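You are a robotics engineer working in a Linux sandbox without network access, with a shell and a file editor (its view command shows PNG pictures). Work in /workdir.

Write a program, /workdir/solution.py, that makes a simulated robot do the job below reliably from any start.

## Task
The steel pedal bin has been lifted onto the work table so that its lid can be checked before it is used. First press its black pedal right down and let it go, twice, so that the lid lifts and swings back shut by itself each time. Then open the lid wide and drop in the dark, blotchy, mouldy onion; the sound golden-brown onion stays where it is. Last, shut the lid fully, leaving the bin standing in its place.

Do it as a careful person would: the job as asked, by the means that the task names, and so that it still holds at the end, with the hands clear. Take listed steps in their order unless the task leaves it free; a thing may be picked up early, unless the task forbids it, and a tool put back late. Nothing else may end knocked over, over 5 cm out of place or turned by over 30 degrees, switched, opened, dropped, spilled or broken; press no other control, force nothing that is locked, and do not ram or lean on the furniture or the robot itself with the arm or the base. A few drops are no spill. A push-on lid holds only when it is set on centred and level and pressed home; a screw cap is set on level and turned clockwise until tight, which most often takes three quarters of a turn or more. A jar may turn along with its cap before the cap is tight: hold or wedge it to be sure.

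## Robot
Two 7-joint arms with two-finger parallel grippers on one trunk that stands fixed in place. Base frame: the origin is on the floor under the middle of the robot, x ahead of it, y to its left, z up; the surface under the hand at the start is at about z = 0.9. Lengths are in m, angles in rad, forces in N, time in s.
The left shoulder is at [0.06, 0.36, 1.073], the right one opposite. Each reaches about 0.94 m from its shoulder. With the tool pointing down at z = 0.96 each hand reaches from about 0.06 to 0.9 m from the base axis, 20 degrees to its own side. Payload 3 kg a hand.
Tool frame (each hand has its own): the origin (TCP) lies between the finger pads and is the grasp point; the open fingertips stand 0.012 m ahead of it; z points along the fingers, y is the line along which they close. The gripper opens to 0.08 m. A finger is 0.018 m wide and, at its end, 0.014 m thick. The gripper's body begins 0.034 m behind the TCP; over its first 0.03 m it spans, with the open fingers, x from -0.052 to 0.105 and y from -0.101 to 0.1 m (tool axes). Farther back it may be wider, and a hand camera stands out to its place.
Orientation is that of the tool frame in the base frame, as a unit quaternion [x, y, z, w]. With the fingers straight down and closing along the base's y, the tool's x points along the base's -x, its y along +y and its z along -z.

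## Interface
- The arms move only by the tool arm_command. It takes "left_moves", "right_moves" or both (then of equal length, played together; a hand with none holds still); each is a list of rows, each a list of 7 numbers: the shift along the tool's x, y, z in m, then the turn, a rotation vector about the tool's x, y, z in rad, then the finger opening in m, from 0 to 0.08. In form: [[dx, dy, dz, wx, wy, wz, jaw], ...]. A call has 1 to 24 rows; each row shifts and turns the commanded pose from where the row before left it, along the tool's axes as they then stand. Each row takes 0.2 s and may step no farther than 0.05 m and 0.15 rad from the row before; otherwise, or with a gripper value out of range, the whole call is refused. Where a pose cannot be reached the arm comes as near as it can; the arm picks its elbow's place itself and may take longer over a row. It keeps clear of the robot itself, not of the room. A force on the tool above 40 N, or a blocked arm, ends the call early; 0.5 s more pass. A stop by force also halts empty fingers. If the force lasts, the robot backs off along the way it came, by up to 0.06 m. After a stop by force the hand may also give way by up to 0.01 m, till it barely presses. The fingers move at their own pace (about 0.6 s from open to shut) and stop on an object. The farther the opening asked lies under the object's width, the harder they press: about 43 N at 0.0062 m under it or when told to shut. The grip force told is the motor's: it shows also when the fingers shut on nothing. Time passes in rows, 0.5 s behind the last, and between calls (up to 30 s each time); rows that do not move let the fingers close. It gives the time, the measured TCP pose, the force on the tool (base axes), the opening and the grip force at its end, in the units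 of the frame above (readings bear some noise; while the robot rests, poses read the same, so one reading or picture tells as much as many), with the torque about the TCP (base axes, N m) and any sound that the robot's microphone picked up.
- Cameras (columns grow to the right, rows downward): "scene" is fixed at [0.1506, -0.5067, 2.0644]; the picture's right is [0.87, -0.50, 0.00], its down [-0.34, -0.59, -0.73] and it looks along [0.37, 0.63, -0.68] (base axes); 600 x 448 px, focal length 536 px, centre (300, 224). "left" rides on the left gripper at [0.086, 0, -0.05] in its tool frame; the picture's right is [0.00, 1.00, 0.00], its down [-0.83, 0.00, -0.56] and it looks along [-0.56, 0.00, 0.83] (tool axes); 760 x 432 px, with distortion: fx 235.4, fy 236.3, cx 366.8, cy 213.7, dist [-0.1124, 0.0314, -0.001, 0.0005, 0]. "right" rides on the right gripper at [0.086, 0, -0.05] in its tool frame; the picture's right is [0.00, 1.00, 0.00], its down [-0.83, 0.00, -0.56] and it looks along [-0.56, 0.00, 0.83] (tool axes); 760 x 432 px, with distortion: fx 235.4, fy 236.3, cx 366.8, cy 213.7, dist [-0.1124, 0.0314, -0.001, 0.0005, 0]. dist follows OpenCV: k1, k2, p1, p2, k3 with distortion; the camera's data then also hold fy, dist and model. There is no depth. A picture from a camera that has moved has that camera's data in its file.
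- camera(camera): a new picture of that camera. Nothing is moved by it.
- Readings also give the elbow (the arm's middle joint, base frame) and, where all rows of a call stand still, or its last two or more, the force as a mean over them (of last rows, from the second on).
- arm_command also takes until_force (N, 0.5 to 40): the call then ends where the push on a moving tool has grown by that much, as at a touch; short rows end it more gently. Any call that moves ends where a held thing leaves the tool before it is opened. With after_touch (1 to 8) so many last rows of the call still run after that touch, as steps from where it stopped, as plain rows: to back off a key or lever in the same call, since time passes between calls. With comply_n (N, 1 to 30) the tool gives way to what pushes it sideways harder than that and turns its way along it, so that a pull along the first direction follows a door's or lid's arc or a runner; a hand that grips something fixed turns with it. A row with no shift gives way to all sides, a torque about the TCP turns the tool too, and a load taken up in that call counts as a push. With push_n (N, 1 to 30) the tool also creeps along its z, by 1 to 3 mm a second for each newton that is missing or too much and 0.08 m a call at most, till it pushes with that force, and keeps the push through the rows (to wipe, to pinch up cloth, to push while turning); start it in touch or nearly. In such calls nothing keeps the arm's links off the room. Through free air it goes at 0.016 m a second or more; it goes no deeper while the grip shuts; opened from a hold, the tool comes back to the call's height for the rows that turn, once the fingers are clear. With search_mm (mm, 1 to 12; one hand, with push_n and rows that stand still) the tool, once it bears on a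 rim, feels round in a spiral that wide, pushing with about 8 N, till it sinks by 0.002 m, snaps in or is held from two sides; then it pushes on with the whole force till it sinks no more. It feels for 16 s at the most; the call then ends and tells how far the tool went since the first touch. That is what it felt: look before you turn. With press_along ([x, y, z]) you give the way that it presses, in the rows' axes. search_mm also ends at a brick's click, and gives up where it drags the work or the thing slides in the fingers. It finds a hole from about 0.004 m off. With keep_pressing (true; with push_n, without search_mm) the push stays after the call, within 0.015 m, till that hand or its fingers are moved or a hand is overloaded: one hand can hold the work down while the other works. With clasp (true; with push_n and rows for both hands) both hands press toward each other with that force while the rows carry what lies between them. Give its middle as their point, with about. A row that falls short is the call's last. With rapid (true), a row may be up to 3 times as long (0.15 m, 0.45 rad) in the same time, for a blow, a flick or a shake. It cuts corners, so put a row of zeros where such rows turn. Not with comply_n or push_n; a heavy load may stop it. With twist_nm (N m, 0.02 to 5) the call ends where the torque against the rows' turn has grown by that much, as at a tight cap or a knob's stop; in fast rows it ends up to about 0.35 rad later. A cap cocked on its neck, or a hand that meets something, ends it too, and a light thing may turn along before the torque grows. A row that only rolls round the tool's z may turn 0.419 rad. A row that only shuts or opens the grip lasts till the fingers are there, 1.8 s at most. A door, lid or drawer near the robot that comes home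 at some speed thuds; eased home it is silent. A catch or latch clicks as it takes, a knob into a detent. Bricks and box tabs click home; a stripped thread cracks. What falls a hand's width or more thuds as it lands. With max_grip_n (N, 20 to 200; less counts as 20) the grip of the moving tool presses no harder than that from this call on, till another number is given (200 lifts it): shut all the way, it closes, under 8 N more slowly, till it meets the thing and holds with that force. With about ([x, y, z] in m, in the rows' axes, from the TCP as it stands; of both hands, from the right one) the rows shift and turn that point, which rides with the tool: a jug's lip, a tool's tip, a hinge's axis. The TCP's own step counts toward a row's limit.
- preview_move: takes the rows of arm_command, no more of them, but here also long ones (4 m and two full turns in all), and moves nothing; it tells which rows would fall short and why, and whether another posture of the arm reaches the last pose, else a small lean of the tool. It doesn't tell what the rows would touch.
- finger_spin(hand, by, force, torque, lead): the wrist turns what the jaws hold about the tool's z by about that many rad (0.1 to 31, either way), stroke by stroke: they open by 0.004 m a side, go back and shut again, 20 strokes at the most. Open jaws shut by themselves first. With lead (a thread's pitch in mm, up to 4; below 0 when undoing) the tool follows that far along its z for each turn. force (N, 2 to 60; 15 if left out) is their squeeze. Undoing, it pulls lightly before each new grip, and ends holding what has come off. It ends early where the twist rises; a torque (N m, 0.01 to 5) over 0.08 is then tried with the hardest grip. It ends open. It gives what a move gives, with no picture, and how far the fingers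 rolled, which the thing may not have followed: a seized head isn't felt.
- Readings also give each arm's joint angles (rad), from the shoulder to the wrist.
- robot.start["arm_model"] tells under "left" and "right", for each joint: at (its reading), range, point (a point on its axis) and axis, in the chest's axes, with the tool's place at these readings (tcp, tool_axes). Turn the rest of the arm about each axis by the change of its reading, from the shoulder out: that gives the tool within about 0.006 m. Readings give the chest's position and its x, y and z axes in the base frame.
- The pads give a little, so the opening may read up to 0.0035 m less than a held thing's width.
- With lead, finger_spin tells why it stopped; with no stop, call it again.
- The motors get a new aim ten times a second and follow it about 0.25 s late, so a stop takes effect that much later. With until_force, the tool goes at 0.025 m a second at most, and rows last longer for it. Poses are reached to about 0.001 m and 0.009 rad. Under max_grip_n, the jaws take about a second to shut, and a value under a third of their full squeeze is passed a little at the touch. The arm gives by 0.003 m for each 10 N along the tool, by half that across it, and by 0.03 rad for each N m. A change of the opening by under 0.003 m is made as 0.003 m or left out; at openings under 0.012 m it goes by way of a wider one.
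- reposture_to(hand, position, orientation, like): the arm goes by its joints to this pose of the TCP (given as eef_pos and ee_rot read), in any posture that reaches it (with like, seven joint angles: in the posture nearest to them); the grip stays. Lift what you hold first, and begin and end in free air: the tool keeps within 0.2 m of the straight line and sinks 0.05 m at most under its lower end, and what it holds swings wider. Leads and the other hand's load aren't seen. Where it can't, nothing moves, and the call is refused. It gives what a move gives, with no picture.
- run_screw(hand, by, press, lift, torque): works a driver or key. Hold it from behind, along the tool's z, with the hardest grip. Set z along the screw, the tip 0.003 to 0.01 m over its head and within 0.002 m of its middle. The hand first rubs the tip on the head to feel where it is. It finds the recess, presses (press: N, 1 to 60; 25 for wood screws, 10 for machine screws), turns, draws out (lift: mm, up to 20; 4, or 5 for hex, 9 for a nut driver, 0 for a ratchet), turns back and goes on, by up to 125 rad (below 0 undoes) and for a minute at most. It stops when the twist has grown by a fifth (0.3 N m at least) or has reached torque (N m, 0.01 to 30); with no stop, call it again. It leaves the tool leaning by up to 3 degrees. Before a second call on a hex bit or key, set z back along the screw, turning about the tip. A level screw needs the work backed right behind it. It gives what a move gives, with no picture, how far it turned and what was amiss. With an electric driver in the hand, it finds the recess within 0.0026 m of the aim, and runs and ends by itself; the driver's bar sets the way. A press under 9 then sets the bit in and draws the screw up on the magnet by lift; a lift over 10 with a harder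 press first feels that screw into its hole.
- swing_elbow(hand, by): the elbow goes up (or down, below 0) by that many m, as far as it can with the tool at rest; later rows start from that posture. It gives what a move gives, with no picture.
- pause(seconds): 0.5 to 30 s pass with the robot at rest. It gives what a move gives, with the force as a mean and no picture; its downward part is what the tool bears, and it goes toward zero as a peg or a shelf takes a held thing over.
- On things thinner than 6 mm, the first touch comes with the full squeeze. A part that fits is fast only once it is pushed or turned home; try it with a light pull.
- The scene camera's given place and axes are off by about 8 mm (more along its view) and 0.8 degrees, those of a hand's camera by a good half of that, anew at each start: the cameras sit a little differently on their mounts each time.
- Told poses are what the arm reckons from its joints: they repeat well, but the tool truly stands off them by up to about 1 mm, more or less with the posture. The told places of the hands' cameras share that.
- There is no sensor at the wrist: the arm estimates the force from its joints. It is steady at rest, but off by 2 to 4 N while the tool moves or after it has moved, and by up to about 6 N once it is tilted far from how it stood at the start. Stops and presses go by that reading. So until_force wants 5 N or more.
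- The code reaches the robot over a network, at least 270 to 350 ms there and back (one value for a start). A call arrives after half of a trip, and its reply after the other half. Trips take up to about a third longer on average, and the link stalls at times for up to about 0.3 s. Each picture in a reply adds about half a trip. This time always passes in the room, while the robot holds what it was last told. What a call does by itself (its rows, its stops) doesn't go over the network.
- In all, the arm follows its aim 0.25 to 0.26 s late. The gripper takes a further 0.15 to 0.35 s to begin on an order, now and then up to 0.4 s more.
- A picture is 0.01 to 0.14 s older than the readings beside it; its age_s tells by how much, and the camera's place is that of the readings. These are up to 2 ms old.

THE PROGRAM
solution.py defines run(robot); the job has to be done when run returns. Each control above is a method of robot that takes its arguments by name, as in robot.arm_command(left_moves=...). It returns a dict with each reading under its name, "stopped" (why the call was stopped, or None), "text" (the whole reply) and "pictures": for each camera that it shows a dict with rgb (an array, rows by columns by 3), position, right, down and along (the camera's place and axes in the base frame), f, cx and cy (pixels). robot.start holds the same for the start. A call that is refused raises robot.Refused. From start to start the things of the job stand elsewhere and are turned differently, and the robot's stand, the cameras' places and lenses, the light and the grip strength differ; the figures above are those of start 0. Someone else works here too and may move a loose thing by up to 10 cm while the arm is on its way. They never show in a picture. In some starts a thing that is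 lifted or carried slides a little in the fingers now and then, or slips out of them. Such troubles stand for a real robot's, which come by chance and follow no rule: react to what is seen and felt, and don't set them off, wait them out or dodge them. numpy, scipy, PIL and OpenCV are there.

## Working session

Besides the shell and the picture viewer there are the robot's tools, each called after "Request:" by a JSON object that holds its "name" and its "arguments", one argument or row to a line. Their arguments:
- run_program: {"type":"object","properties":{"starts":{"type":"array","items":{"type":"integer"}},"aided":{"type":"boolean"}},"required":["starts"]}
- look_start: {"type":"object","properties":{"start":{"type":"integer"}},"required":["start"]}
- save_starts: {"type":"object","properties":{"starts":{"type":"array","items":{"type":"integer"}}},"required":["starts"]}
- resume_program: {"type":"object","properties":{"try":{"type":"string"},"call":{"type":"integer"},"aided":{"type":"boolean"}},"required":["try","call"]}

Start 0 reads:
time: 0.0
left_eef_pos: [0.5734, 0.3597, 1.3067]
left_ee_rot: [0.001, 1.0, 0.0, 0.0]
left_contact_force: [0.0, 0.0, 0.0]
left_ft_torque: [0.0, 0.0, 0.0]
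left_finger_gap: 0.0799
left_grasp_force: 0.1
left_joint angles: [0.009, -0.101, -0.007, 1.578, 0.0, 1.663, 0.0]
left_elbow: [0.1101, 0.3599, 1.3961]
right_eef_pos: [0.573, -0.3594, 1.3066]
right_ee_rot: [-0.001, 1.0, 0.0, 0.0]
right_contact_force: [0.0, 0.0, 0.0]
right_ft_torque: [0.0, 0.0, 0.0]
right_finger_gap: 0.0799
right_grasp_force: 0.0
right_joint angles: [0.0, -0.101, 0.0, 1.578, 0.0, 1.663, 0.0]
right_elbow: [0.11, -0.3599, 1.3961]
chest position: [-0.0001, -0.0, 1.073]
chest axes: [[1.0, 0.0, 0.0], [0.0, 1.0, 0.0], [0.0, 0.0, 1.0]]
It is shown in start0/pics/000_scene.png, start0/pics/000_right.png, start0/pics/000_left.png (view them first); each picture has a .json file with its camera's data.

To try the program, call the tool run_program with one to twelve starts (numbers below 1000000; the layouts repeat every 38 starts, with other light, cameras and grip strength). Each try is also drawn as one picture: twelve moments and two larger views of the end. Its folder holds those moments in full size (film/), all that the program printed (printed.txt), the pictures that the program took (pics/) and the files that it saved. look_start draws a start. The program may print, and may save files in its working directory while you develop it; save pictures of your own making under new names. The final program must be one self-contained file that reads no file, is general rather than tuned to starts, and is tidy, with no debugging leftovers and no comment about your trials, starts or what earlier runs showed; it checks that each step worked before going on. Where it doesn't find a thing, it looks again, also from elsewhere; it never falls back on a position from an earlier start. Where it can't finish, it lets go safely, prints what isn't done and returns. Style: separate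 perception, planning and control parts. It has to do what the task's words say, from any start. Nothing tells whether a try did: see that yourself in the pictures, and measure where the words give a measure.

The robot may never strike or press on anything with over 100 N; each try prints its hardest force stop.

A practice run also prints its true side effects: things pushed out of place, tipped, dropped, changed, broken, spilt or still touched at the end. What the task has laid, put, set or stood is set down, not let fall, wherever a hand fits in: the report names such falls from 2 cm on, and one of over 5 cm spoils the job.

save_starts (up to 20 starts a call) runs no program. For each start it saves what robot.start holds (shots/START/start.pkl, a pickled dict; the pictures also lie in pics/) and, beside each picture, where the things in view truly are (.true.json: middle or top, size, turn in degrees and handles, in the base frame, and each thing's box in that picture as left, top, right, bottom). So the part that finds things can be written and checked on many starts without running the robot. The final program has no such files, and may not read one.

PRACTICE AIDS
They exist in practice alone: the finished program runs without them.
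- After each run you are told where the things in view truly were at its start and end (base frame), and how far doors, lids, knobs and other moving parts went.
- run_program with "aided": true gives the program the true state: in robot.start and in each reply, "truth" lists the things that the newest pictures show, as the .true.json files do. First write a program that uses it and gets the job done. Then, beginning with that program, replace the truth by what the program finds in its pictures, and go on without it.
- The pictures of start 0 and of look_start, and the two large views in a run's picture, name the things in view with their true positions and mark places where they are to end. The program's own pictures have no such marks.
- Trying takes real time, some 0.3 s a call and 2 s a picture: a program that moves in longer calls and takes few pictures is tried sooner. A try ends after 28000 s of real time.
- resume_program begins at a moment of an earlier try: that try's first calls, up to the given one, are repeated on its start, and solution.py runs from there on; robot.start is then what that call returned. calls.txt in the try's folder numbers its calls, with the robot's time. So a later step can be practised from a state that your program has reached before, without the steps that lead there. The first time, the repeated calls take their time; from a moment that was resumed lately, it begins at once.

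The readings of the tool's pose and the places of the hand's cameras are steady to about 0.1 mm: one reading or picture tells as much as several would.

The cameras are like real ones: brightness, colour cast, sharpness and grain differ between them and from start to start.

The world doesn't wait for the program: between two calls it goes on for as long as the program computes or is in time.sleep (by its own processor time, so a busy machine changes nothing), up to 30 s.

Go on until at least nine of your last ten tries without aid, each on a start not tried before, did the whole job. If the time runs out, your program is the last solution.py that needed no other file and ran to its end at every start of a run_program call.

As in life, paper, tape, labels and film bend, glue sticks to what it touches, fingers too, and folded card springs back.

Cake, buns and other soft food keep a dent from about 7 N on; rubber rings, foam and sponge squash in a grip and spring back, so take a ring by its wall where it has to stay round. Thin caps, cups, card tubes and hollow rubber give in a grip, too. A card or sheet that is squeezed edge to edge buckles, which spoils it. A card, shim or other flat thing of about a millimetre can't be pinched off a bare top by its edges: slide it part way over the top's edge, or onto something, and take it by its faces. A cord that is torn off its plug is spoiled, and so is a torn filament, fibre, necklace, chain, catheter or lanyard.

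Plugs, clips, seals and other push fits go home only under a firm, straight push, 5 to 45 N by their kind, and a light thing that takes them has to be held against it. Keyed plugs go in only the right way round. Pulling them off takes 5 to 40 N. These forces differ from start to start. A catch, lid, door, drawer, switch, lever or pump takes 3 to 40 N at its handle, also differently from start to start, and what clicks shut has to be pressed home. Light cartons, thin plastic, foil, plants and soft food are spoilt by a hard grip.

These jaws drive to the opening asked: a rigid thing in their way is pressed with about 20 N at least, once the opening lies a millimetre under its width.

```bash
cd /workdir; ls -laR . | head -50; cat start0/pics/*.json; nproc; free -g; python3 -c "import numpy, scipy, cv2, PIL; print(numpy.__version__, scipy.__version__, cv2.__version__, PIL.__version__)"; pip list 2>/dev/null
```

```text
.:
total 16
drwxr-xr-x  4 agent agent 4096 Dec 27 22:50 .
drwxr-xr-x 22 root  root  4096 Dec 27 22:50 ..
drwxr-xr-x  2 agent agent 4096 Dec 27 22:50 pics
drwxr-xr-x  3 agent agent 4096 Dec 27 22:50 start0

./pics:
total 8
drwxr-xr-x 2 agent agent 4096 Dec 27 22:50 .
drwxr-xr-x 4 agent agent 4096 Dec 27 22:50 ..

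./start0:
total 12
drwxr-xr-x 3 agent agent 4096 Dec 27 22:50 .
drwxr-xr-x 4 agent agent 4096 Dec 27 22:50 ..
drwxr-xr-x 2 agent agent 4096 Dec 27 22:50 pics

./start0/pics:
total 1320
drwxr-xr-x 2 agent agent   4096 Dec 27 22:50 .
drwxr-xr-x 3 agent agent   4096 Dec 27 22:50 ..
-rw-r--r-- 1 agent agent    274 Jan  1  1970 000_left.json
-rw-r--r-- 1 agent agent 484271 Jan  1  1970 000_left.png
-rw-r--r-- 1 agent agent    271 Jan  1  1970 000_right.json
-rw-r--r-- 1 agent agent 417893 Jan  1  1970 000_right.png
-rw-r--r-- 1 agent agent    198 Jan  1  1970 000_scene.json
-rw-r--r-- 1 agent agent 421047 Jan  1  1970 000_scene.png
{"position": [0.4884, 0.3605, 1.3559], "right": [0.0014, 1.0, -0.0014], "down": [0.8266, -0.0003, 0.5627], "along": [0.5627, -0.002, -0.8266], "f": 235.4, "cx": 366.8, "cy": 213.7, "fy": 236.3, "dist": [-0.1124, 0.0314, -0.001, 0.0005, 0], "model": "radial", "age_s": 0.046}{"position": [0.4871, -0.3599, 1.3575], "right": [-0.0, 1.0, -0.0011], "down": [0.827, 0.0006, 0.5623], "along": [0.5623, -0.0009, -0.827], "f": 235.4, "cx": 366.8, "cy": 213.7, "fy": 236.3, "dist": [-0.1124, 0.0314, -0.001, 0.0005, 0], "model": "radial", "age_s": 0.047}{"position": [0.1506, -0.5067, 2.0644], "right": [0.8657, -0.5005, 0.0], "down": [-0.342, -0.5914, -0.7303], "along": [0.3655, 0.6322, -0.6832], "f": 535.6, "cx": 300.0, "cy": 224.0, "age_s": 0.025}2
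               total        used        free      shared  buff/cache   available
Mem:               3           0           3           0           0           3
Swap:              0           0           0
2.3.5 1.16.1 4.12.0 12.3.0
```

View /workdir/start0/pics/000_scene.png

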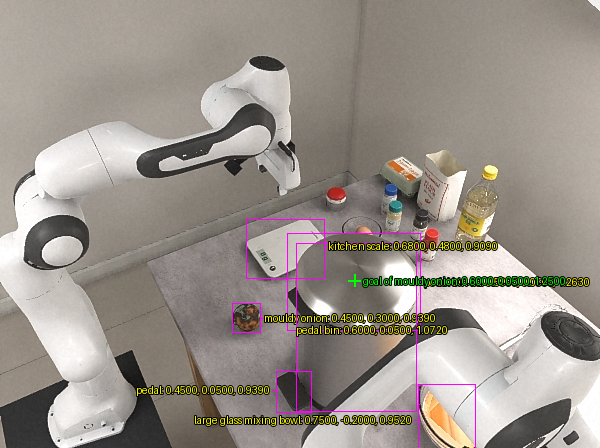

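View /workdir/start0/pics/000_right.png

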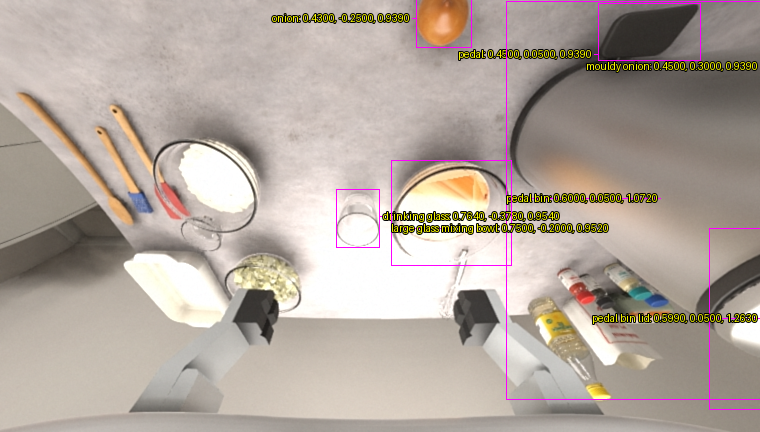

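View /workdir/start0/pics/000_left.png

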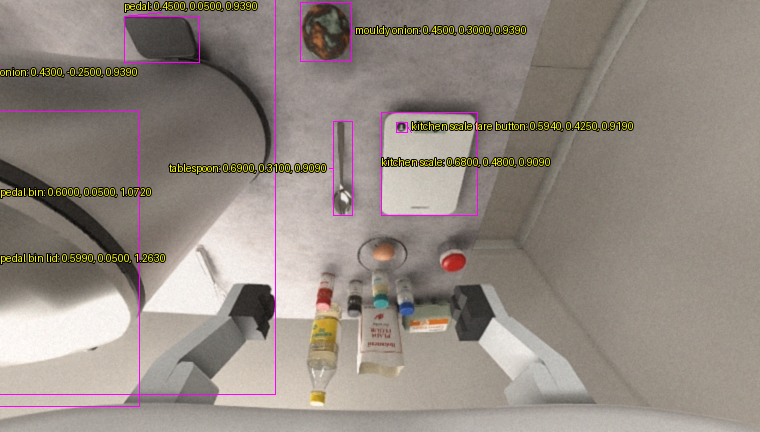

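Request:
{"name": "save_starts", "arguments": {
  "starts": [0,1,2,3,4,5,6,7,8,9,10,11,12,13,14,15,16,17,18,19]
}}

```text
shots/0: start.pkl, pics/000_scene.true.json, pics/000_right.true.json, pics/000_left.true.json
shots/1: start.pkl, pics/000_scene.true.json, pics/000_right.true.json, pics/000_left.true.json
shots/2: start.pkl, pics/000_scene.true.json, pics/000_right.true.json, pics/000_left.true.json
shots/3: start.pkl, pics/000_scene.true.json, pics/000_right.true.json, pics/000_left.true.json
shots/4: start.pkl, pics/000_scene.true.json, pics/000_right.true.json, pics/000_left.true.json
shots/5: start.pkl, pics/000_scene.true.json, pics/000_right.true.json, pics/000_left.true.json
shots/6: start.pkl, pics/000_scene.true.json, pics/000_right.true.json, pics/000_left.true.json
shots/7: start.pkl, pics/000_scene.true.json, pics/000_right.true.json, pics/000_left.true.json
shots/8: start.pkl, pics/000_scene.true.json, pics/000_right.true.json, pics/000_left.true.json
shots/9: start.pkl, pics/000_scene.true.json, pics/000_right.true.json, pics/000_left.true.json
shots/10: start.pkl, pics/000_scene.true.json, pics/000_right.true.json, pics/000_left.true.json
shots/11: start.pkl, pics/000_scene.true.json, pics/000_right.true.json, pics/000_left.true.json
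shots/12: start.pkl, pics/000_scene.true.json, pics/000_right.true.json, pics/000_left.true.json
shots/13: start.pkl, pics/000_scene.true.json, pics/000_right.true.json, pics/000_left.true.json
shots/14: start.pkl, pics/000_scene.true.json, pics/000_right.true.json, pics/000_left.true.json
shots/15: start.pkl, pics/000_scene.true.json, pics/000_right.true.json, pics/000_left.true.json
shots/16: start.pkl, pics/000_scene.true.json, pics/000_right.true.json, pics/000_left.true.json
shots/17: start.pkl, pics/000_scene.true.json, pics/000_right.true.json, pics/000_left.true.json
shots/18: start.pkl, pics/000_scene.true.json, pics/000_right.true.json, pics/000_left.true.json
shots/19: start.pkl, pics/000_scene.true.json, pics/000_right.true.json, pics/000_left.true.json
```

Request:
{"name": "look_start", "arguments": {
  "start": 1
}}

```text
time: 0.0
left_eef_pos: [0.5734, 0.3599, 1.3062]
left_ee_rot: [0.0, 1.0, 0.0, 0.0]
left_contact_force: [0.0, 0.0, 0.0]
left_ft_torque: [0.0, 0.0, 0.0]
left_finger_gap: 0.08
left_grasp_force: 0.1
left_joint angles: [0.03, -0.099, -0.028, 1.578, -0.002, 1.663, 0.002]
left_elbow: [0.111, 0.361, 1.396]
right_eef_pos: [0.5732, -0.36, 1.3063]
right_ee_rot: [0.0, 1.0, 0.0, 0.0]
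right_contact_force: [0.0, 0.0, 0.0]
right_ft_torque: [0.0, 0.0, 0.0]
right_finger_gap: 0.08
right_grasp_force: 0.0
right_joint angles: [0.021, -0.101, -0.019, 1.58, -0.002, 1.663, 0.002]
right_elbow: [0.11, -0.3609, 1.3962]
chest position: [-0.0002, 0.0002, 1.0731]
chest axes: [[1.0, 0.0, 0.0], [0.0, 1.0, 0.0], [0.0, 0.0, 1.0]]
pictures: runs/002_start1/pics/000_scene.png, runs/002_start1/pics/000_right.png, runs/002_start1/pics/000_left.png
```

```bash
cd /workdir; ls shots/0 shots/0/pics; cat shots/0/pics/000_scene.true.json; echo; cat shots/0/pics/000_right.true.json; echo; cat shots/0/pics/000_left.true.json; python3 -c "
import pickle
d=pickle.load(open('shots/0/start.pkl','rb'))
for k,v in d.items():
    if k=='pictures':
        for c,p in v.items(): print(c,{a:(b if a!='rgb' else b.shape) for a,b in p.items()})
    else: print(k,repr(v))
"
```

```text
shots/0:
pics
start.pkl

shots/0/pics:
000_left.json
000_left.png
000_left.true.json
000_right.json
000_right.png
000_right.true.json
000_scene.json
000_scene.png
000_scene.true.json
{"time_s": 0.0, "things": [{"name": "pedal", "centre": [0.45, 0.05, 0.939], "handles": [[0.447, 0.05, 0.944]], "moves": "turns", "axis": [0.0, -1.0, 0.0], "pivot": [0.695, 0.05, 0.936], "now": -0.0, "shut_open": [0.0, 6.0], "box": [276, 371, 311, 412]}, {"name": "pedal bin lid", "centre": [0.599, 0.05, 1.263], "handles": [[0.463, 0.05, 1.251]], "moves": "turns", "axis": [0.0, 1.0, 0.0], "pivot": [0.725, 0.05, 1.249], "now": -0.0, "shut_open": [0.0, 94.0], "box": [287, 233, 420, 330]}, {"name": "mouldy onion", "centre": [0.45, 0.3, 0.939], "size": [0.073, 0.073, 0.077], "yaw": -90.0, "tilt": 0, "foot_top_z": [0.9, 0.977], "box": [232, 303, 260, 332]}, {"name": "pedal bin", "centre": [0.6, 0.05, 1.072], "size": [0.25, 0.25, 0.345], "yaw":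 -90.0, "tilt": 0, "foot_top_z": [0.9, 1.245], "box": [296, 243, 416, 411]}, {"name": "kitchen scale tare button", "centre": [0.594, 0.425, 0.919], "handles": [[0.594, 0.425, 0.921]], "moves": "slides", "axis": [0.0, 0.0, -1.0], "now": -0.0, "shut_open": [0.0, 0.002]}, {"name": "drinking glass", "centre": [0.764, -0.378, 0.954], "size": [0.082, 0.082, 0.108], "yaw": -90.0, "tilt": 0, "foot_top_z": [0.9, 1.008]}, {"name": "onion", "centre": [0.43, -0.25, 0.939], "size": [0.073, 0.073, 0.078], "yaw": -90.0, "tilt": 0, "foot_top_z": [0.9, 0.978]}, {"name": "kitchen scale", "centre": [0.68, 0.48, 0.909], "size": [0.17, 0.22, 0.018], "yaw": -90.0, "tilt": 0, "foot_top_z": [0.9, 0.918], "box": [246, 219, 324, 278]}, {"name": "tablespoon", "centre": [0.69, 0.31, 0.909], "size": [0.204, 0.042, 0.018], "yaw": -2.0, "tilt": 0, "foot_top_z": [0.9, 0.918], "handles": [[0.662, 0.311, 0.909]]}, {"name": "large glass mixing bowl", "centre": [0.75, -0.2, 0.952], "size": [0.228, 0.228, 0.103], "yaw": -90.0, "tilt": 0, "foot_top_z": [0.9, 1.003], "box": [418, 384, 475, 448]}]}
{"time_s": 0.0, "things": [{"name": "pedal", "centre": [0.45, 0.05, 0.939], "handles": [[0.447, 0.05, 0.944]], "moves": "turns", "axis": [0.0, -1.0, 0.0], "pivot": [0.695, 0.05, 0.936], "now": -0.0, "shut_open": [0.0, 6.0], "box": [598, 3, 700, 60]}, {"name": "pedal bin lid", "centre": [0.599, 0.05, 1.263], "handles": [[0.463, 0.05, 1.251]], "moves": "turns", "axis": [0.0, 1.0, 0.0], "pivot": [0.725, 0.05, 1.249], "now": -0.0, "shut_open": [0.0, 94.0], "box": [709, 228, 958, 409]}, {"name": "mouldy onion", "centre": [0.45, 0.3, 0.939], "size": [0.073, 0.073, 0.077], "yaw": -90.0, "tilt": 0, "foot_top_z": [0.9, 0.977], "box": [794, -84, 1006, 37]}, {"name": "pedal bin", "centre": [0.6, 0.05, 1.072], "size": [0.25, 0.25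, 0.345], "yaw": -90.0, "tilt": 0, "foot_top_z": [0.9, 1.245], "box": [506, 1, 965, 399]}, {"name": "kitchen scale tare button", "centre": [0.594, 0.425, 0.919], "handles": [[0.594, 0.425, 0.921]], "moves": "slides", "axis": [0.0, 0.0, -1.0], "now": -0.0, "shut_open": [0.0, 0.002]}, {"name": "drinking glass", "centre": [0.764, -0.378, 0.954], "size": [0.082, 0.082, 0.108], "yaw": -90.0, "tilt": 0, "foot_top_z": [0.9, 1.008], "box": [336, 189, 379, 247]}, {"name": "onion", "centre": [0.43, -0.25, 0.939], "size": [0.073, 0.073, 0.078], "yaw": -90.0, "tilt": 0, "foot_top_z": [0.9, 0.978], "box": [416, -16, 471, 47]}, {"name": "kitchen scale", "centre": [0.68, 0.48, 0.909], "size": [0.17, 0.22, 0.018], "yaw": -90.0, "tilt": 0, "foot_top_z": [0.9, 0.918]}, {"name": "tablespoon", "centre": [0.69, 0.31, 0.909], "size": [0.204, 0.042, 0.018], "yaw": -2.0, "tilt": 0, "foot_top_z": [0.9, 0.918], "handles": [[0.662, 0.311, 0.909]]}, {"name": "large glass mixing bowl", "centre": [0.75, -0.2, 0.952], "size": [0.228, 0.228, 0.103], "yaw": -90.0, "tilt": 0, "foot_top_z": [0.9, 1.003], "box": [391, 160, 511, 265]}]}
{"time_s": 0.0, "things": [{"name": "pedal", "centre": [0.45, 0.05, 0.939], "handles": [[0.447, 0.05, 0.944]], "moves": "turns", "axis": [0.0, -1.0, 0.0], "pivot": [0.695, 0.05, 0.936], "now": -0.0, "shut_open": [0.0, 6.0], "box": [124, 16, 199, 62]}, {"name": "pedal bin lid", "centre": [0.599, 0.05, 1.263], "handles": [[0.463, 0.05, 1.251]], "moves": "turns", "axis": [0.0, 1.0, 0.0], "pivot": [0.725, 0.05, 1.249], "now": -0.0, "shut_open": [0.0, 94.0], "box": [-220, 111, 139, 406]}, {"name": "mouldy onion", "centre": [0.45, 0.3, 0.939], "size": [0.073, 0.073, 0.077], "yaw": -90.0, "tilt": 0, "foot_top_z": [0.9, 0.977], "box": [300, 2, 351, 61]}, {"name": "pedal bin", "centre":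 [0.6, 0.05, 1.072], "size": [0.25, 0.25, 0.345], "yaw": -90.0, "tilt": 0, "foot_top_z": [0.9, 1.245], "box": [-231, -5, 275, 394]}, {"name": "kitchen scale tare button", "centre": [0.594, 0.425, 0.919], "handles": [[0.594, 0.425, 0.921]], "moves": "slides", "axis": [0.0, 0.0, -1.0], "now": -0.0, "shut_open": [0.0, 0.002], "box": [396, 122, 407, 132]}, {"name": "drinking glass", "centre": [0.764, -0.378, 0.954], "size": [0.082, 0.082, 0.108], "yaw": -90.0, "tilt": 0, "foot_top_z": [0.9, 1.008]}, {"name": "onion", "centre": [0.43, -0.25, 0.939], "size": [0.073, 0.073, 0.078], "yaw": -90.0, "tilt": 0, "foot_top_z": [0.9, 0.978], "box": [-291, -124, -25, 37]}, {"name": "kitchen scale", "centre": [0.68, 0.48, 0.909], "size": [0.17, 0.22, 0.018], "yaw": -90.0, "tilt": 0, "foot_top_z": [0.9, 0.918], "box": [381, 112, 477, 215]}, {"name": "tablespoon", "centre": [0.69, 0.31, 0.909], "size": [0.204, 0.042, 0.018], "yaw": -2.0, "tilt": 0, "foot_top_z": [0.9, 0.918], "handles": [[0.662, 0.311, 0.909]], "box": [333, 121, 352, 215]}, {"name": "large glass mixing bowl", "centre": [0.75, -0.2, 0.952], "size": [0.228, 0.228, 0.103], "yaw": -90.0, "tilt": 0, "foot_top_z": [0.9, 1.003]}]}stopped None
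text 'time: 0.0\nleft_eef_pos: [0.5734, 0.3597, 1.3067]\nleft_ee_rot: [0.001, 1.0, 0.0, 0.0]\nleft_contact_force: [0.0, 0.0, 0.0]\nleft_ft_torque: [0.0, 0.0, 0.0]\nleft_finger_gap: 0.0799\nleft_grasp_force: 0.1\nleft_joint angles: [0.009, -0.101, -0.007, 1.578, 0.0, 1.663, 0.0]\nleft_elbow: [0.1101, 0.3599, 1.3961]\nright_eef_pos: [0.573, -0.3594, 1.3066]\nright_ee_rot: [-0.001, 1.0, 0.0, 0.0]\nright_contact_force: [0.0, 0.0, 0.0]\nright_ft_torque: [0.0, 0.0, 0.0]\nright_finger_gap: 0.0799\nright_grasp_force: 0.0\nright_joint angles: [0.0, -0.101, 0.0, 1.578, 0.0, 1.663, 0.0]\nright_elbow: [0.11, -0.3599, 1.3961]\nchest position: [-0.0001, -0.0, 1.073]\nchest axes: [[1.0, 0.0, 0.0], [0.0, 1.0, 0.0], [0.0, 0.0, 1.0]]'
time 0.0
left_eef_pos [0.5734, 0.3597, 1.3067]
left_ee_rot [0.001, 1.0, 0.0, 0.0]
left_contact_force [0.0, 0.0, 0.0]
left_ft_torque [0.0, 0.0, 0.0]
left_finger_gap 0.0799
left_grasp_force 0.1
left_joint angles [0.009, -0.101, -0.007, 1.578, 0.0, 1.663, 0.0]
left_elbow [0.1101, 0.3599, 1.3961]
right_eef_pos [0.573, -0.3594, 1.3066]
right_ee_rot [-0.001, 1.0, 0.0, 0.0]
right_contact_force [0.0, 0.0, 0.0]
right_ft_torque [0.0, 0.0, 0.0]
right_finger_gap 0.0799
right_grasp_force 0.0
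right_joint angles [0.0, -0.101, 0.0, 1.578, 0.0, 1.663, 0.0]
right_elbow [0.11, -0.3599, 1.3961]
chest position [-0.0001, -0.0, 1.073]
chest axes [[1.0, 0.0, 0.0], [0.0, 1.0, 0.0], [0.0, 0.0, 1.0]]
scene {'position': array([ 0.1506, -0.5067,  2.0644]), 'right': array([ 0.8657, -0.5005,  0.    ]), 'down': array([-0.342 , -0.5914, -0.7303]), 'along': array([ 0.3655,  0.6322, -0.6832]), 'f': 535.6, 'cx': 300.0, 'cy': 224.0, 'age_s': 0.025, 'rgb': (448, 600, 3)}
right {'position': array([ 0.4871, -0.3599,  1.3575]), 'right': array([-0.    ,  1.    , -0.0011]), 'down': array([8.270e-01, 6.000e-04, 5.623e-01]), 'along': array([ 0.5623, -0.0009, -0.827 ]), 'f': 235.4, 'cx': 366.8, 'cy': 213.7, 'fy': 236.3, 'dist': array([-0.1124,  0.0314, -0.001 ,  0.0005,  0.    ]), 'model': 'radial', 'age_s': 0.047, 'rgb': (432, 760, 3)}
left {'position': array([0.4884, 0.3605, 1.3559]), 'right': array([ 0.0014,  1.    , -0.0014]), 'down': array([ 8.266e-01, -3.000e-04,  5.627e-01]), 'along': array([ 0.5627, -0.002 , -0.8266]), 'f': 235.4, 'cx': 366.8, 'cy': 213.7, 'fy': 236.3, 'dist': array([-0.1124,  0.0314, -0.001 ,  0.0005,  0.    ]), 'model': 'radial', 'age_s': 0.046, 'rgb': (432, 760, 3)}
arm_model {'left': {'at': [0.0082, -0.10036, -0.00733, 1.57865, 0.0, 1.66278, -0.00017], 'range': [[-2.86234, 2.86234], [-1.72788, 1.72788], [-2.86234, 2.86234], [0.10472, 3.03687], [-2.86234, 2.86234], [-0.57596, 3.12414], [-3.64774, 2.07694]], 'point': [[0.06, 0.36, 0.0], [0.06, 0.36, 0.0], [0.0283, 0.3603, 0.3144], [0.1104, 0.3602, 0.3227], [0.4851, 0.3599, 0.4403], [0.4851, 0.3599, 0.4403], [0.5732, 0.3597, 0.3334]], 'axis': [[0.0, 0.0, -1.0], [0.0083, 1.0, 0.0], [0.1002, -0.0008, -0.995], [0.001, 1.0, -0.0007], [-0.9957, 0.0009, -0.0925], [0.001, 1.0, -0.0007], [-0.0007, 0.0007, 1.0]], 'slides':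 [False, False, False, False, False, False, False], 'tcp': [0.5733, 0.3597, 0.2334], 'tool_axes': [[-1.0, 0.0011, -0.0007], [0.0011, 1.0, -0.0007], [0.0007, -0.0007, -1.0]]}, 'right': {'at': [0.00035, -0.10071, 0.00035, 1.5783, -0.00017, 1.66365, -0.00035], 'range': [[-2.86234, 2.86234], [-1.72788, 1.72788], [-2.86234, 2.86234], [0.10472, 3.03687], [-2.86234, 2.86234], [-0.57596, 3.12414], [-3.64774, 2.07694]], 'point': [[0.06, -0.36, 0.0], [0.06, -0.36, 0.0], [0.0282, -0.36, 0.3144], [0.1103, -0.36, 0.3227], [0.4849, -0.3597, 0.4406], [0.4849, -0.3597, 0.4406], [0.573, -0.3596, 0.3336]], 'axis': [[0.0, 0.0, 1.0], [-0.0004, 1.0, 0.0], [-0.1006, 0.0, 0.9949], [-0.0008, 1.0, 0.0], [0.9957, 0.0008, 0.0931], [-0.0007, 1.0, -0.0002], [0.0004, -0.0002, -1.0]], 'slides': [False, False, False, False, False, False, False], 'tcp': [0.573, -0.3596, 0.2336], 'tool_axes': [[-1.0, -0.0011, -0.0004], [-0.0011, 1.0, -0.0002], [0.0004, -0.0002, -1.0]]}}
```

```bash
cd /workdir; mkdir -p dev; cat > dev/mont.py <<'E'
import sys, cv2, numpy as np
def mont(files, out, cols=4, scale=1.0, labels=None):
    ims=[cv2.imread(f) if isinstance(f,str) else f for f in files]
    ims=[cv2.resize(i,None,fx=scale,fy=scale,interpolation=cv2.INTER_AREA if scale<1 else cv2.INTER_CUBIC) for i in ims]
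    h=max(i.shape[0] for i in ims); w=max(i.shape[1] for i in ims)
    rows=(len(ims)+cols-1)//cols
    M=np.zeros((rows*h,cols*w,3),np.uint8)
    for k,i in enumerate(ims):
        r,c=divmod(k,cols); M[r*h:r*h+i.shape[0],c*w:c*w+i.shape[1]]=i
        if labels: cv2.putText(M,str(labels[k]),(c*w+4,r*h+18),0,0.6,(0,0,255),2)
    cv2.imwrite(out,M)
E
python3 -c "
import sys; sys.path.insert(0,'dev')
from mont import mont
mont([f'shots/{i}/pics/000_scene.png' for i in range(0,12)],'dev/m1.png',4,0.8,list(range(12)))
mont([f'shots/{i}/pics/000_scene.png' for i in range(12,20)],'dev/m2.png',4,0.8,list(range(12,20)))
"
```

```text
(no output)
```

View /workdir/dev/m1.png

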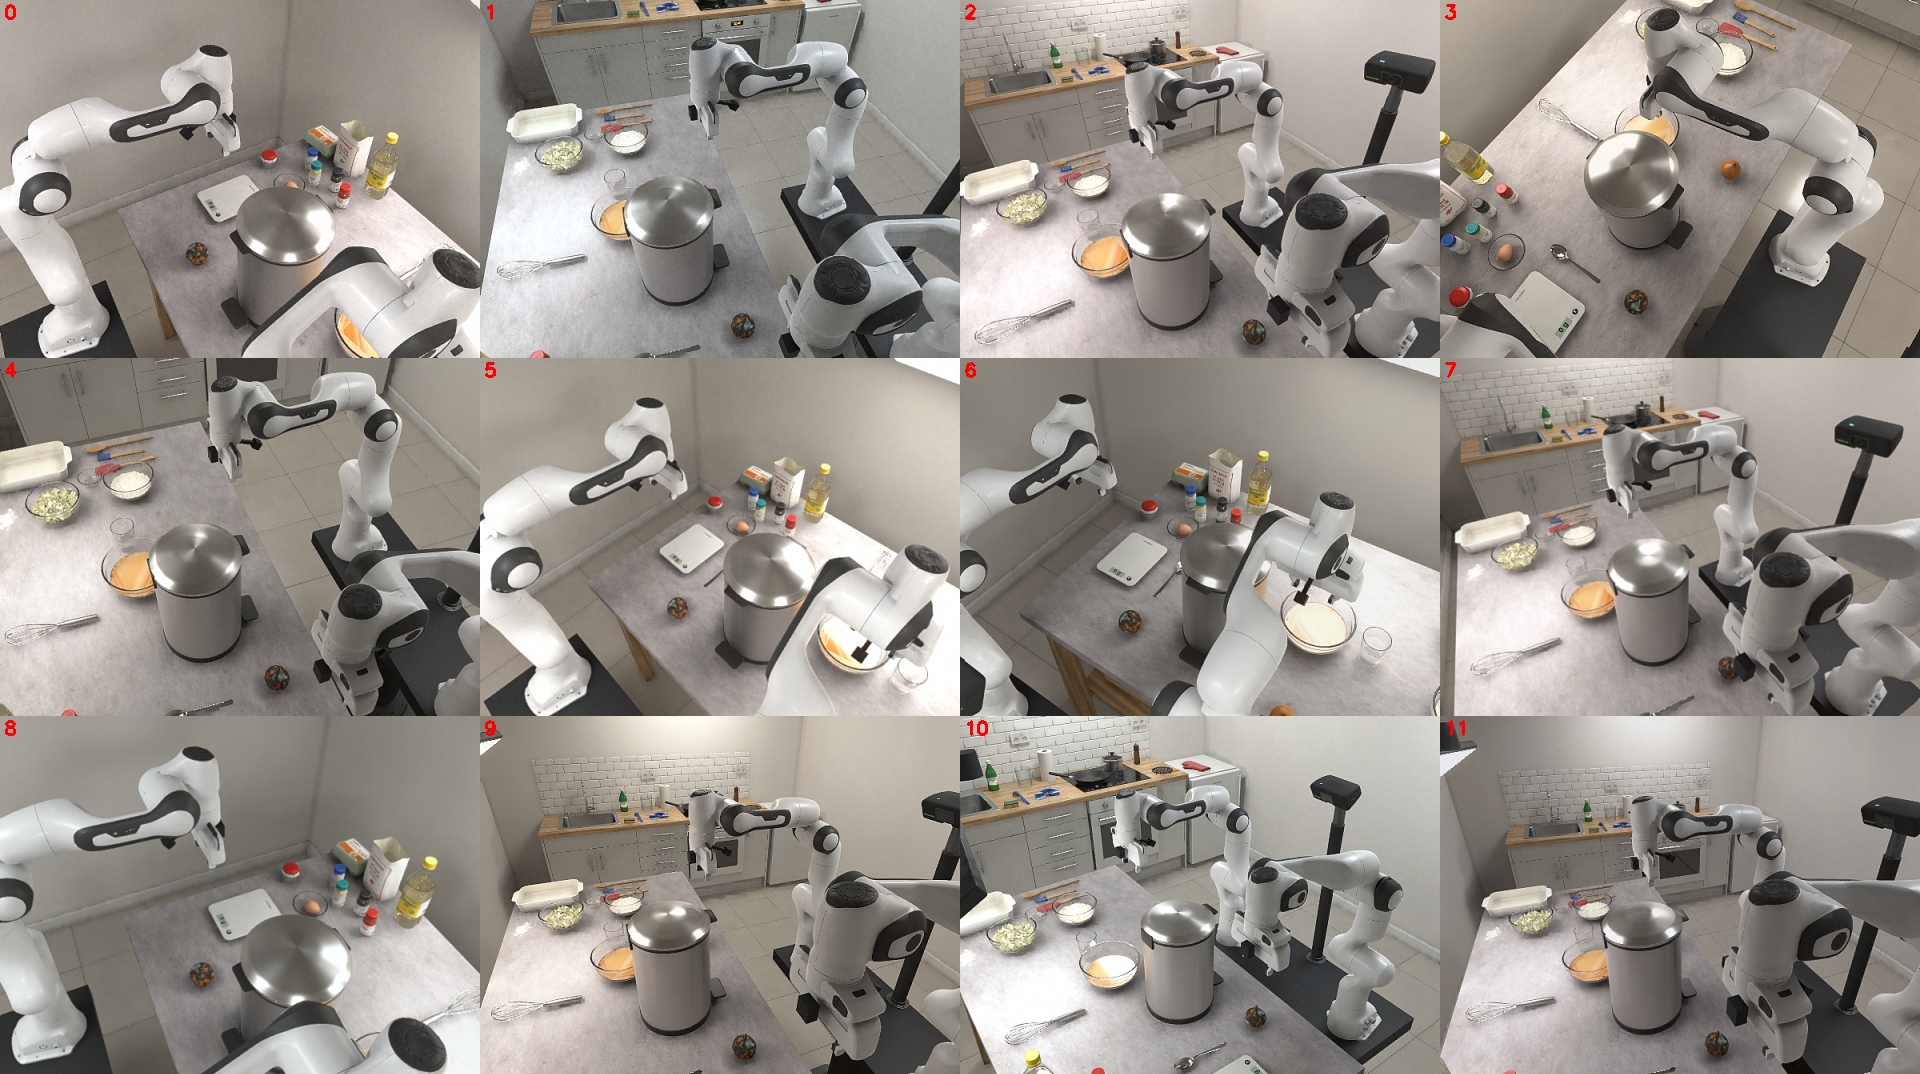

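```bash
cd /workdir; python3 -c "
import json,pickle
for i in range(20):
    t={x['name']:x for x in json.load(open(f'shots/{i}/pics/000_left.true.json'))['things']}
    d=pickle.load(open(f'shots/{i}/start.pkl','rb'))
    print(i,'bin',t['pedal bin']['centre'],t['pedal bin']['size'],t['pedal bin']['yaw'],t['pedal bin']['foot_top_z'],'ped',t['pedal']['centre'],t['pedal']['shut_open'],t['pedal bin lid']['shut_open'],'mo',t['mouldy onion']['centre'],t['mouldy onion']['size'],t['mouldy onion']['yaw'],'on',t['onion']['centre'])
    print('     ',d['left_eef_pos'],d['right_eef_pos'],d['chest position'],d['pictures']['scene']['position'],d['pictures']['left']['f'],d['pictures']['right']['f'],d['pictures']['left']['rgb'].shape, [ (k,v['centre'][:2]) for k,v in t.items() if k in ('tablespoon','kitchen scale','large glass mixing bowl')], len(t))
"
python3 -c "
import sys; sys.path.insert(0,'dev')
from mont import mont
mont([f'shots/{i}/pics/000_{c}.png' for i in range(1,9) for c in ('right','left')],'dev/m1.png',4,0.62,[i for i in range(1,9) for c in (0,1)])
"
```

```text
0 bin [0.6, 0.05, 1.072] [0.25, 0.25, 0.345] -90.0 [0.9, 1.245] ped [0.45, 0.05, 0.939] [0.0, 6.0] [0.0, 94.0] mo [0.45, 0.3, 0.939] [0.073, 0.073, 0.077] -90.0 on [0.43, -0.25, 0.939]
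      [0.5734, 0.3597, 1.3067] [0.573, -0.3594, 1.3066] [-0.0001, -0.0, 1.073] [ 0.1506 -0.5067  2.0644] 235.4 235.4 (432, 760, 3) [('kitchen scale', [0.68, 0.48]), ('tablespoon', [0.69, 0.31]), ('large glass mixing bowl', [0.75, -0.2])] 10
1 bin [0.75, -0.1, 1.072] [0.25, 0.25, 0.345] -90.0 [0.9, 1.245] ped [0.6, -0.1, 0.939] [0.0, 6.0] [0.0, 94.0] mo [0.6, 0.15, 0.939] [0.073, 0.073, 0.077] -90.0 on [0.58, -0.4, 0.939]
      [0.5734, 0.3599, 1.3062] [0.5732, -0.36, 1.3063] [-0.0002, 0.0002, 1.0731] [0.7993 0.542  2.0087] 235.4 235.4 (432, 760, 3) [] 6
2 bin [0.65, -0.05, 1.072] [0.25, 0.25, 0.345] -90.0 [0.9, 1.245] ped [0.5, -0.05, 0.939] [0.0, 6.0] [0.0, 94.0] mo [0.5, 0.2, 0.939] [0.073, 0.073, 0.077] -90.0 on [0.48, -0.35, 0.939]
      [0.5733, 0.3596, 1.3062] [0.573, -0.3601, 1.3063] [0.0, -0.0002, 1.073] [0.887  0.5806 1.8998] 235.4 235.4 (432, 760, 3) [('kitchen scale', [0.73, 0.38]), ('large glass mixing bowl', [0.8, -0.3])] 8
3 bin [0.55, -0.15, 1.072] [0.25, 0.25, 0.345] -90.0 [0.9, 1.245] ped [0.4, -0.15, 0.939] [0.0, 6.0] [0.0, 94.0] mo [0.4, 0.1, 0.939] [0.073, 0.073, 0.077] -90.0 on [0.38, -0.45, 0.939]
      [0.5729, 0.3596, 1.307] [0.5731, -0.3607, 1.3065] [0.0001, -0.0001, 1.0729] [0.2054 0.1463 2.1971] 235.4 235.4 (432, 760, 3) [('large glass mixing bowl', [0.7, -0.4]), ('kitchen scale', [0.63, 0.28])] 9
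4 bin [0.75, -0.1, 1.072] [0.25, 0.25, 0.345] -90.0 [0.9, 1.245] ped [0.6, -0.1, 0.939] [0.0, 6.0] [0.0, 94.0] mo [0.6, 0.15, 0.939] [0.073, 0.073, 0.077] -90.0 on [0.58, -0.4, 0.939]
      [0.5732, 0.3598, 1.3059] [0.5734, -0.3597, 1.3071] [-0.0004, -0.0002, 1.0729] [0.9157 0.7423 2.2737] 235.4 235.4 (432, 760, 3) [] 6
5 bin [0.6, -0.05, 1.072] [0.25, 0.25, 0.345] -90.0 [0.9, 1.245] ped [0.45, -0.05, 0.939] [0.0, 6.0] [0.0, 94.0] mo [0.45, 0.2, 0.939] [0.073, 0.073, 0.077] -90.0 on [0.43, -0.35, 0.939]
      [0.573, 0.3598, 1.3061] [0.5733, -0.3601, 1.3064] [-0.0, -0.0001, 1.073] [ 0.081  -0.3841  2.0469] 235.4 235.4 (432, 760, 3) [('large glass mixing bowl', [0.75, -0.3]), ('kitchen scale', [0.68, 0.38])] 9
6 bin [0.6, -0.1, 1.072] [0.25, 0.25, 0.345] -90.0 [0.9, 1.245] ped [0.45, -0.1, 0.939] [0.0, 6.0] [0.0, 94.0] mo [0.45, 0.15, 0.939] [0.073, 0.073, 0.077] -90.0 on [0.43, -0.4, 0.939]
      [0.573, 0.3601, 1.3066] [0.5731, -0.36, 1.306] [-0.0002, -0.0, 1.0729] [-0.1997 -0.5439  2.2244] 235.4 235.4 (432, 760, 3) [('large glass mixing bowl', [0.75, -0.35]), ('kitchen scale', [0.68, 0.33])] 9
7 bin [0.6, -0.1, 1.072] [0.25, 0.25, 0.345] -90.0 [0.9, 1.245] ped [0.45, -0.1, 0.939] [0.0, 6.0] [0.0, 94.0] mo [0.45, 0.15, 0.939] [0.073, 0.073, 0.077] -90.0 on [0.43, -0.4, 0.939]
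      [0.5732, 0.3602, 1.3061] [0.5732, -0.3603, 1.3066] [0.0, -0.0002, 1.0729] [0.8537 0.5592 1.881 ] 235.4 235.4 (432, 760, 3) [('large glass mixing bowl', [0.75, -0.35]), ('kitchen scale', [0.68, 0.33])] 9
8 bin [0.65, 0.0, 1.072] [0.25, 0.25, 0.345] -90.0 [0.9, 1.245] ped [0.5, 0.0, 0.939] [0.0, 6.0] [0.0, 94.0] mo [0.5, 0.25, 0.939] [0.073, 0.073, 0.077] -90.0 on [0.48, -0.3, 0.939]
      [0.5726, 0.3595, 1.306] [0.5732, -0.3599, 1.3062] [-0.0002, 0.0, 1.0729] [ 0.2892 -0.4849  2.0803] 235.4 235.4 (432, 760, 3) [('kitchen scale', [0.73, 0.43]), ('large glass mixing bowl', [0.8, -0.25])] 9
9 bin [0.75, -0.15, 1.072] [0.25, 0.25, 0.345] -90.0 [0.9, 1.245] ped [0.6, -0.15, 0.939] [0.0, 6.0] [0.0, 94.0] mo [0.6, 0.1, 0.939] [0.073, 0.073, 0.077] -90.0 on [0.58, -0.45, 0.939]
      [0.5733, 0.36, 1.3065] [0.5733, -0.3601, 1.3058] [0.0001, -0.0001, 1.073] [0.9026 0.6977 1.8192] 235.4 235.4 (432, 760, 3) [] 6
10 bin [0.6, 0.0, 1.072] [0.25, 0.25, 0.345] -90.0 [0.9, 1.245] ped [0.45, 0.0, 0.939] [0.0, 6.0] [0.0, 94.0] mo [0.45, 0.25, 0.939] [0.073, 0.073, 0.077] -90.0 on [0.43, -0.3, 0.939]
      [0.573, 0.3606, 1.3063] [0.5732, -0.36, 1.3062] [-0.0001, -0.0001, 1.0729] [1.3401 1.133  2.1816] 235.4 235.4 (432, 760, 3) [('large glass mixing bowl', [0.75, -0.25]), ('kitchen scale', [0.68, 0.43]), ('tablespoon', [0.69, 0.26])] 10
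11 bin [0.65, -0.15, 1.072] [0.25, 0.25, 0.345] -90.0 [0.9, 1.245] ped [0.5, -0.15, 0.939] [0.0, 6.0] [0.0, 94.0] mo [0.5, 0.1, 0.939] [0.073, 0.073, 0.077] -90.0 on [0.48, -0.45, 0.939]
      [0.5732, 0.36, 1.3073] [0.5733, -0.3602, 1.3063] [0.0001, 0.0, 1.0729] [0.8491 0.6932 1.7949] 235.4 235.4 (432, 760, 3) [('large glass mixing bowl', [0.8, -0.4]), ('kitchen scale', [0.73, 0.28])] 8
12 bin [0.55, -0.1, 1.072] [0.25, 0.25, 0.345] -90.0 [0.9, 1.245] ped [0.4, -0.1, 0.939] [0.0, 6.0] [0.0, 94.0] mo [0.4, 0.15, 0.939] [0.073, 0.073, 0.077] -90.0 on [0.38, -0.4, 0.939]
      [0.5734, 0.3611, 1.3064] [0.5731, -0.36, 1.3063] [0.0003, -0.0001, 1.0732] [0.2952 0.6798 1.8881] 235.4 235.4 (432, 760, 3) [('large glass mixing bowl', [0.7, -0.35]), ('kitchen scale', [0.63, 0.33])] 9
13 bin [0.6, -0.1, 1.072] [0.25, 0.25, 0.345] -90.0 [0.9, 1.245] ped [0.45, -0.1, 0.939] [0.0, 6.0] [0.0, 94.0] mo [0.45, 0.15, 0.939] [0.073, 0.073, 0.077] -90.0 on [0.43, -0.4, 0.939]
      [0.5734, 0.3601, 1.3063] [0.5733, -0.3598, 1.3063] [0.0, -0.0, 1.0731] [ 0.0416 -0.3537  2.0288] 235.4 235.4 (432, 760, 3) [('large glass mixing bowl', [0.75, -0.35]), ('kitchen scale', [0.68, 0.33])] 9
14 bin [0.6, -0.1, 1.072] [0.25, 0.25, 0.345] -90.0 [0.9, 1.245] ped [0.45, -0.1, 0.939] [0.0, 6.0] [0.0, 94.0] mo [0.45, 0.15, 0.939] [0.073, 0.073, 0.077] -90.0 on [0.43, -0.4, 0.939]
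      [0.5732, 0.36, 1.3063] [0.5732, -0.3596, 1.3065] [0.0, 0.0001, 1.073] [0.9159 0.9177 2.0234] 235.4 235.4 (432, 760, 3) [('large glass mixing bowl', [0.75, -0.35]), ('kitchen scale', [0.68, 0.33])] 9
15 bin [0.6, -0.1, 1.072] [0.25, 0.25, 0.345] -90.0 [0.9, 1.245] ped [0.45, -0.1, 0.939] [0.0, 6.0] [0.0, 94.0] mo [0.45, 0.15, 0.939] [0.073, 0.073, 0.077] -90.0 on [0.43, -0.4, 0.939]
      [0.5732, 0.3599, 1.3062] [0.5731, -0.3594, 1.3064] [-0.0002, -0.0001, 1.0729] [0.8443 0.6713 1.7636] 235.4 235.4 (432, 760, 3) [('large glass mixing bowl', [0.75, -0.35]), ('kitchen scale', [0.68, 0.33])] 9
16 bin [0.65, -0.05, 1.072] [0.25, 0.25, 0.345] -90.0 [0.9, 1.245] ped [0.5, -0.05, 0.939] [0.0, 6.0] [0.0, 94.0] mo [0.5, 0.2, 0.939] [0.073, 0.073, 0.077] -90.0 on [0.48, -0.35, 0.939]
      [0.5734, 0.3599, 1.3063] [0.5735, -0.3603, 1.3062] [0.0002, 0.0001, 1.0731] [ 0.1766 -0.4322  2.0422] 235.4 235.4 (432, 760, 3) [('kitchen scale', [0.73, 0.38]), ('large glass mixing bowl', [0.8, -0.3])] 8
17 bin [0.6, 0.0, 1.072] [0.25, 0.25, 0.345] -90.0 [0.9, 1.245] ped [0.45, 0.0, 0.939] [0.0, 6.0] [0.0, 94.0] mo [0.45, 0.25, 0.939] [0.073, 0.073, 0.077] -90.0 on [0.43, -0.3, 0.939]
      [0.573, 0.3604, 1.3064] [0.573, -0.3604, 1.306] [0.0, -0.0001, 1.0729] [-0.096  0.686  2.241] 235.4 235.4 (432, 760, 3) [('large glass mixing bowl', [0.75, -0.25]), ('kitchen scale', [0.68, 0.43]), ('tablespoon', [0.69, 0.26])] 10
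18 bin [0.65, -0.05, 1.072] [0.25, 0.25, 0.345] -90.0 [0.9, 1.245] ped [0.5, -0.05, 0.939] [0.0, 6.0] [0.0, 94.0] mo [0.5, 0.2, 0.939] [0.073, 0.073, 0.077] -90.0 on [0.48, -0.35, 0.939]
      [0.5734, 0.3601, 1.3062] [0.5731, -0.3599, 1.306] [0.0, -0.0, 1.073] [0.8581 0.6308 1.8631] 235.4 235.4 (432, 760, 3) [('kitchen scale', [0.73, 0.38]), ('large glass mixing bowl', [0.8, -0.3])] 8
19 bin [0.65, 0.0, 1.072] [0.25, 0.25, 0.345] -90.0 [0.9, 1.245] ped [0.5, 0.0, 0.939] [0.0, 6.0] [0.0, 94.0] mo [0.5, 0.25, 0.939] [0.073, 0.073, 0.077] -90.0 on [0.48, -0.3, 0.939]
      [0.5732, 0.3602, 1.3064] [0.5734, -0.3598, 1.3064] [0.0, -0.0001, 1.0731] [0.8914 0.534  1.9749] 235.4 235.4 (432, 760, 3) [('kitchen scale', [0.73, 0.43]), ('large glass mixing bowl', [0.8, -0.25])] 9
```

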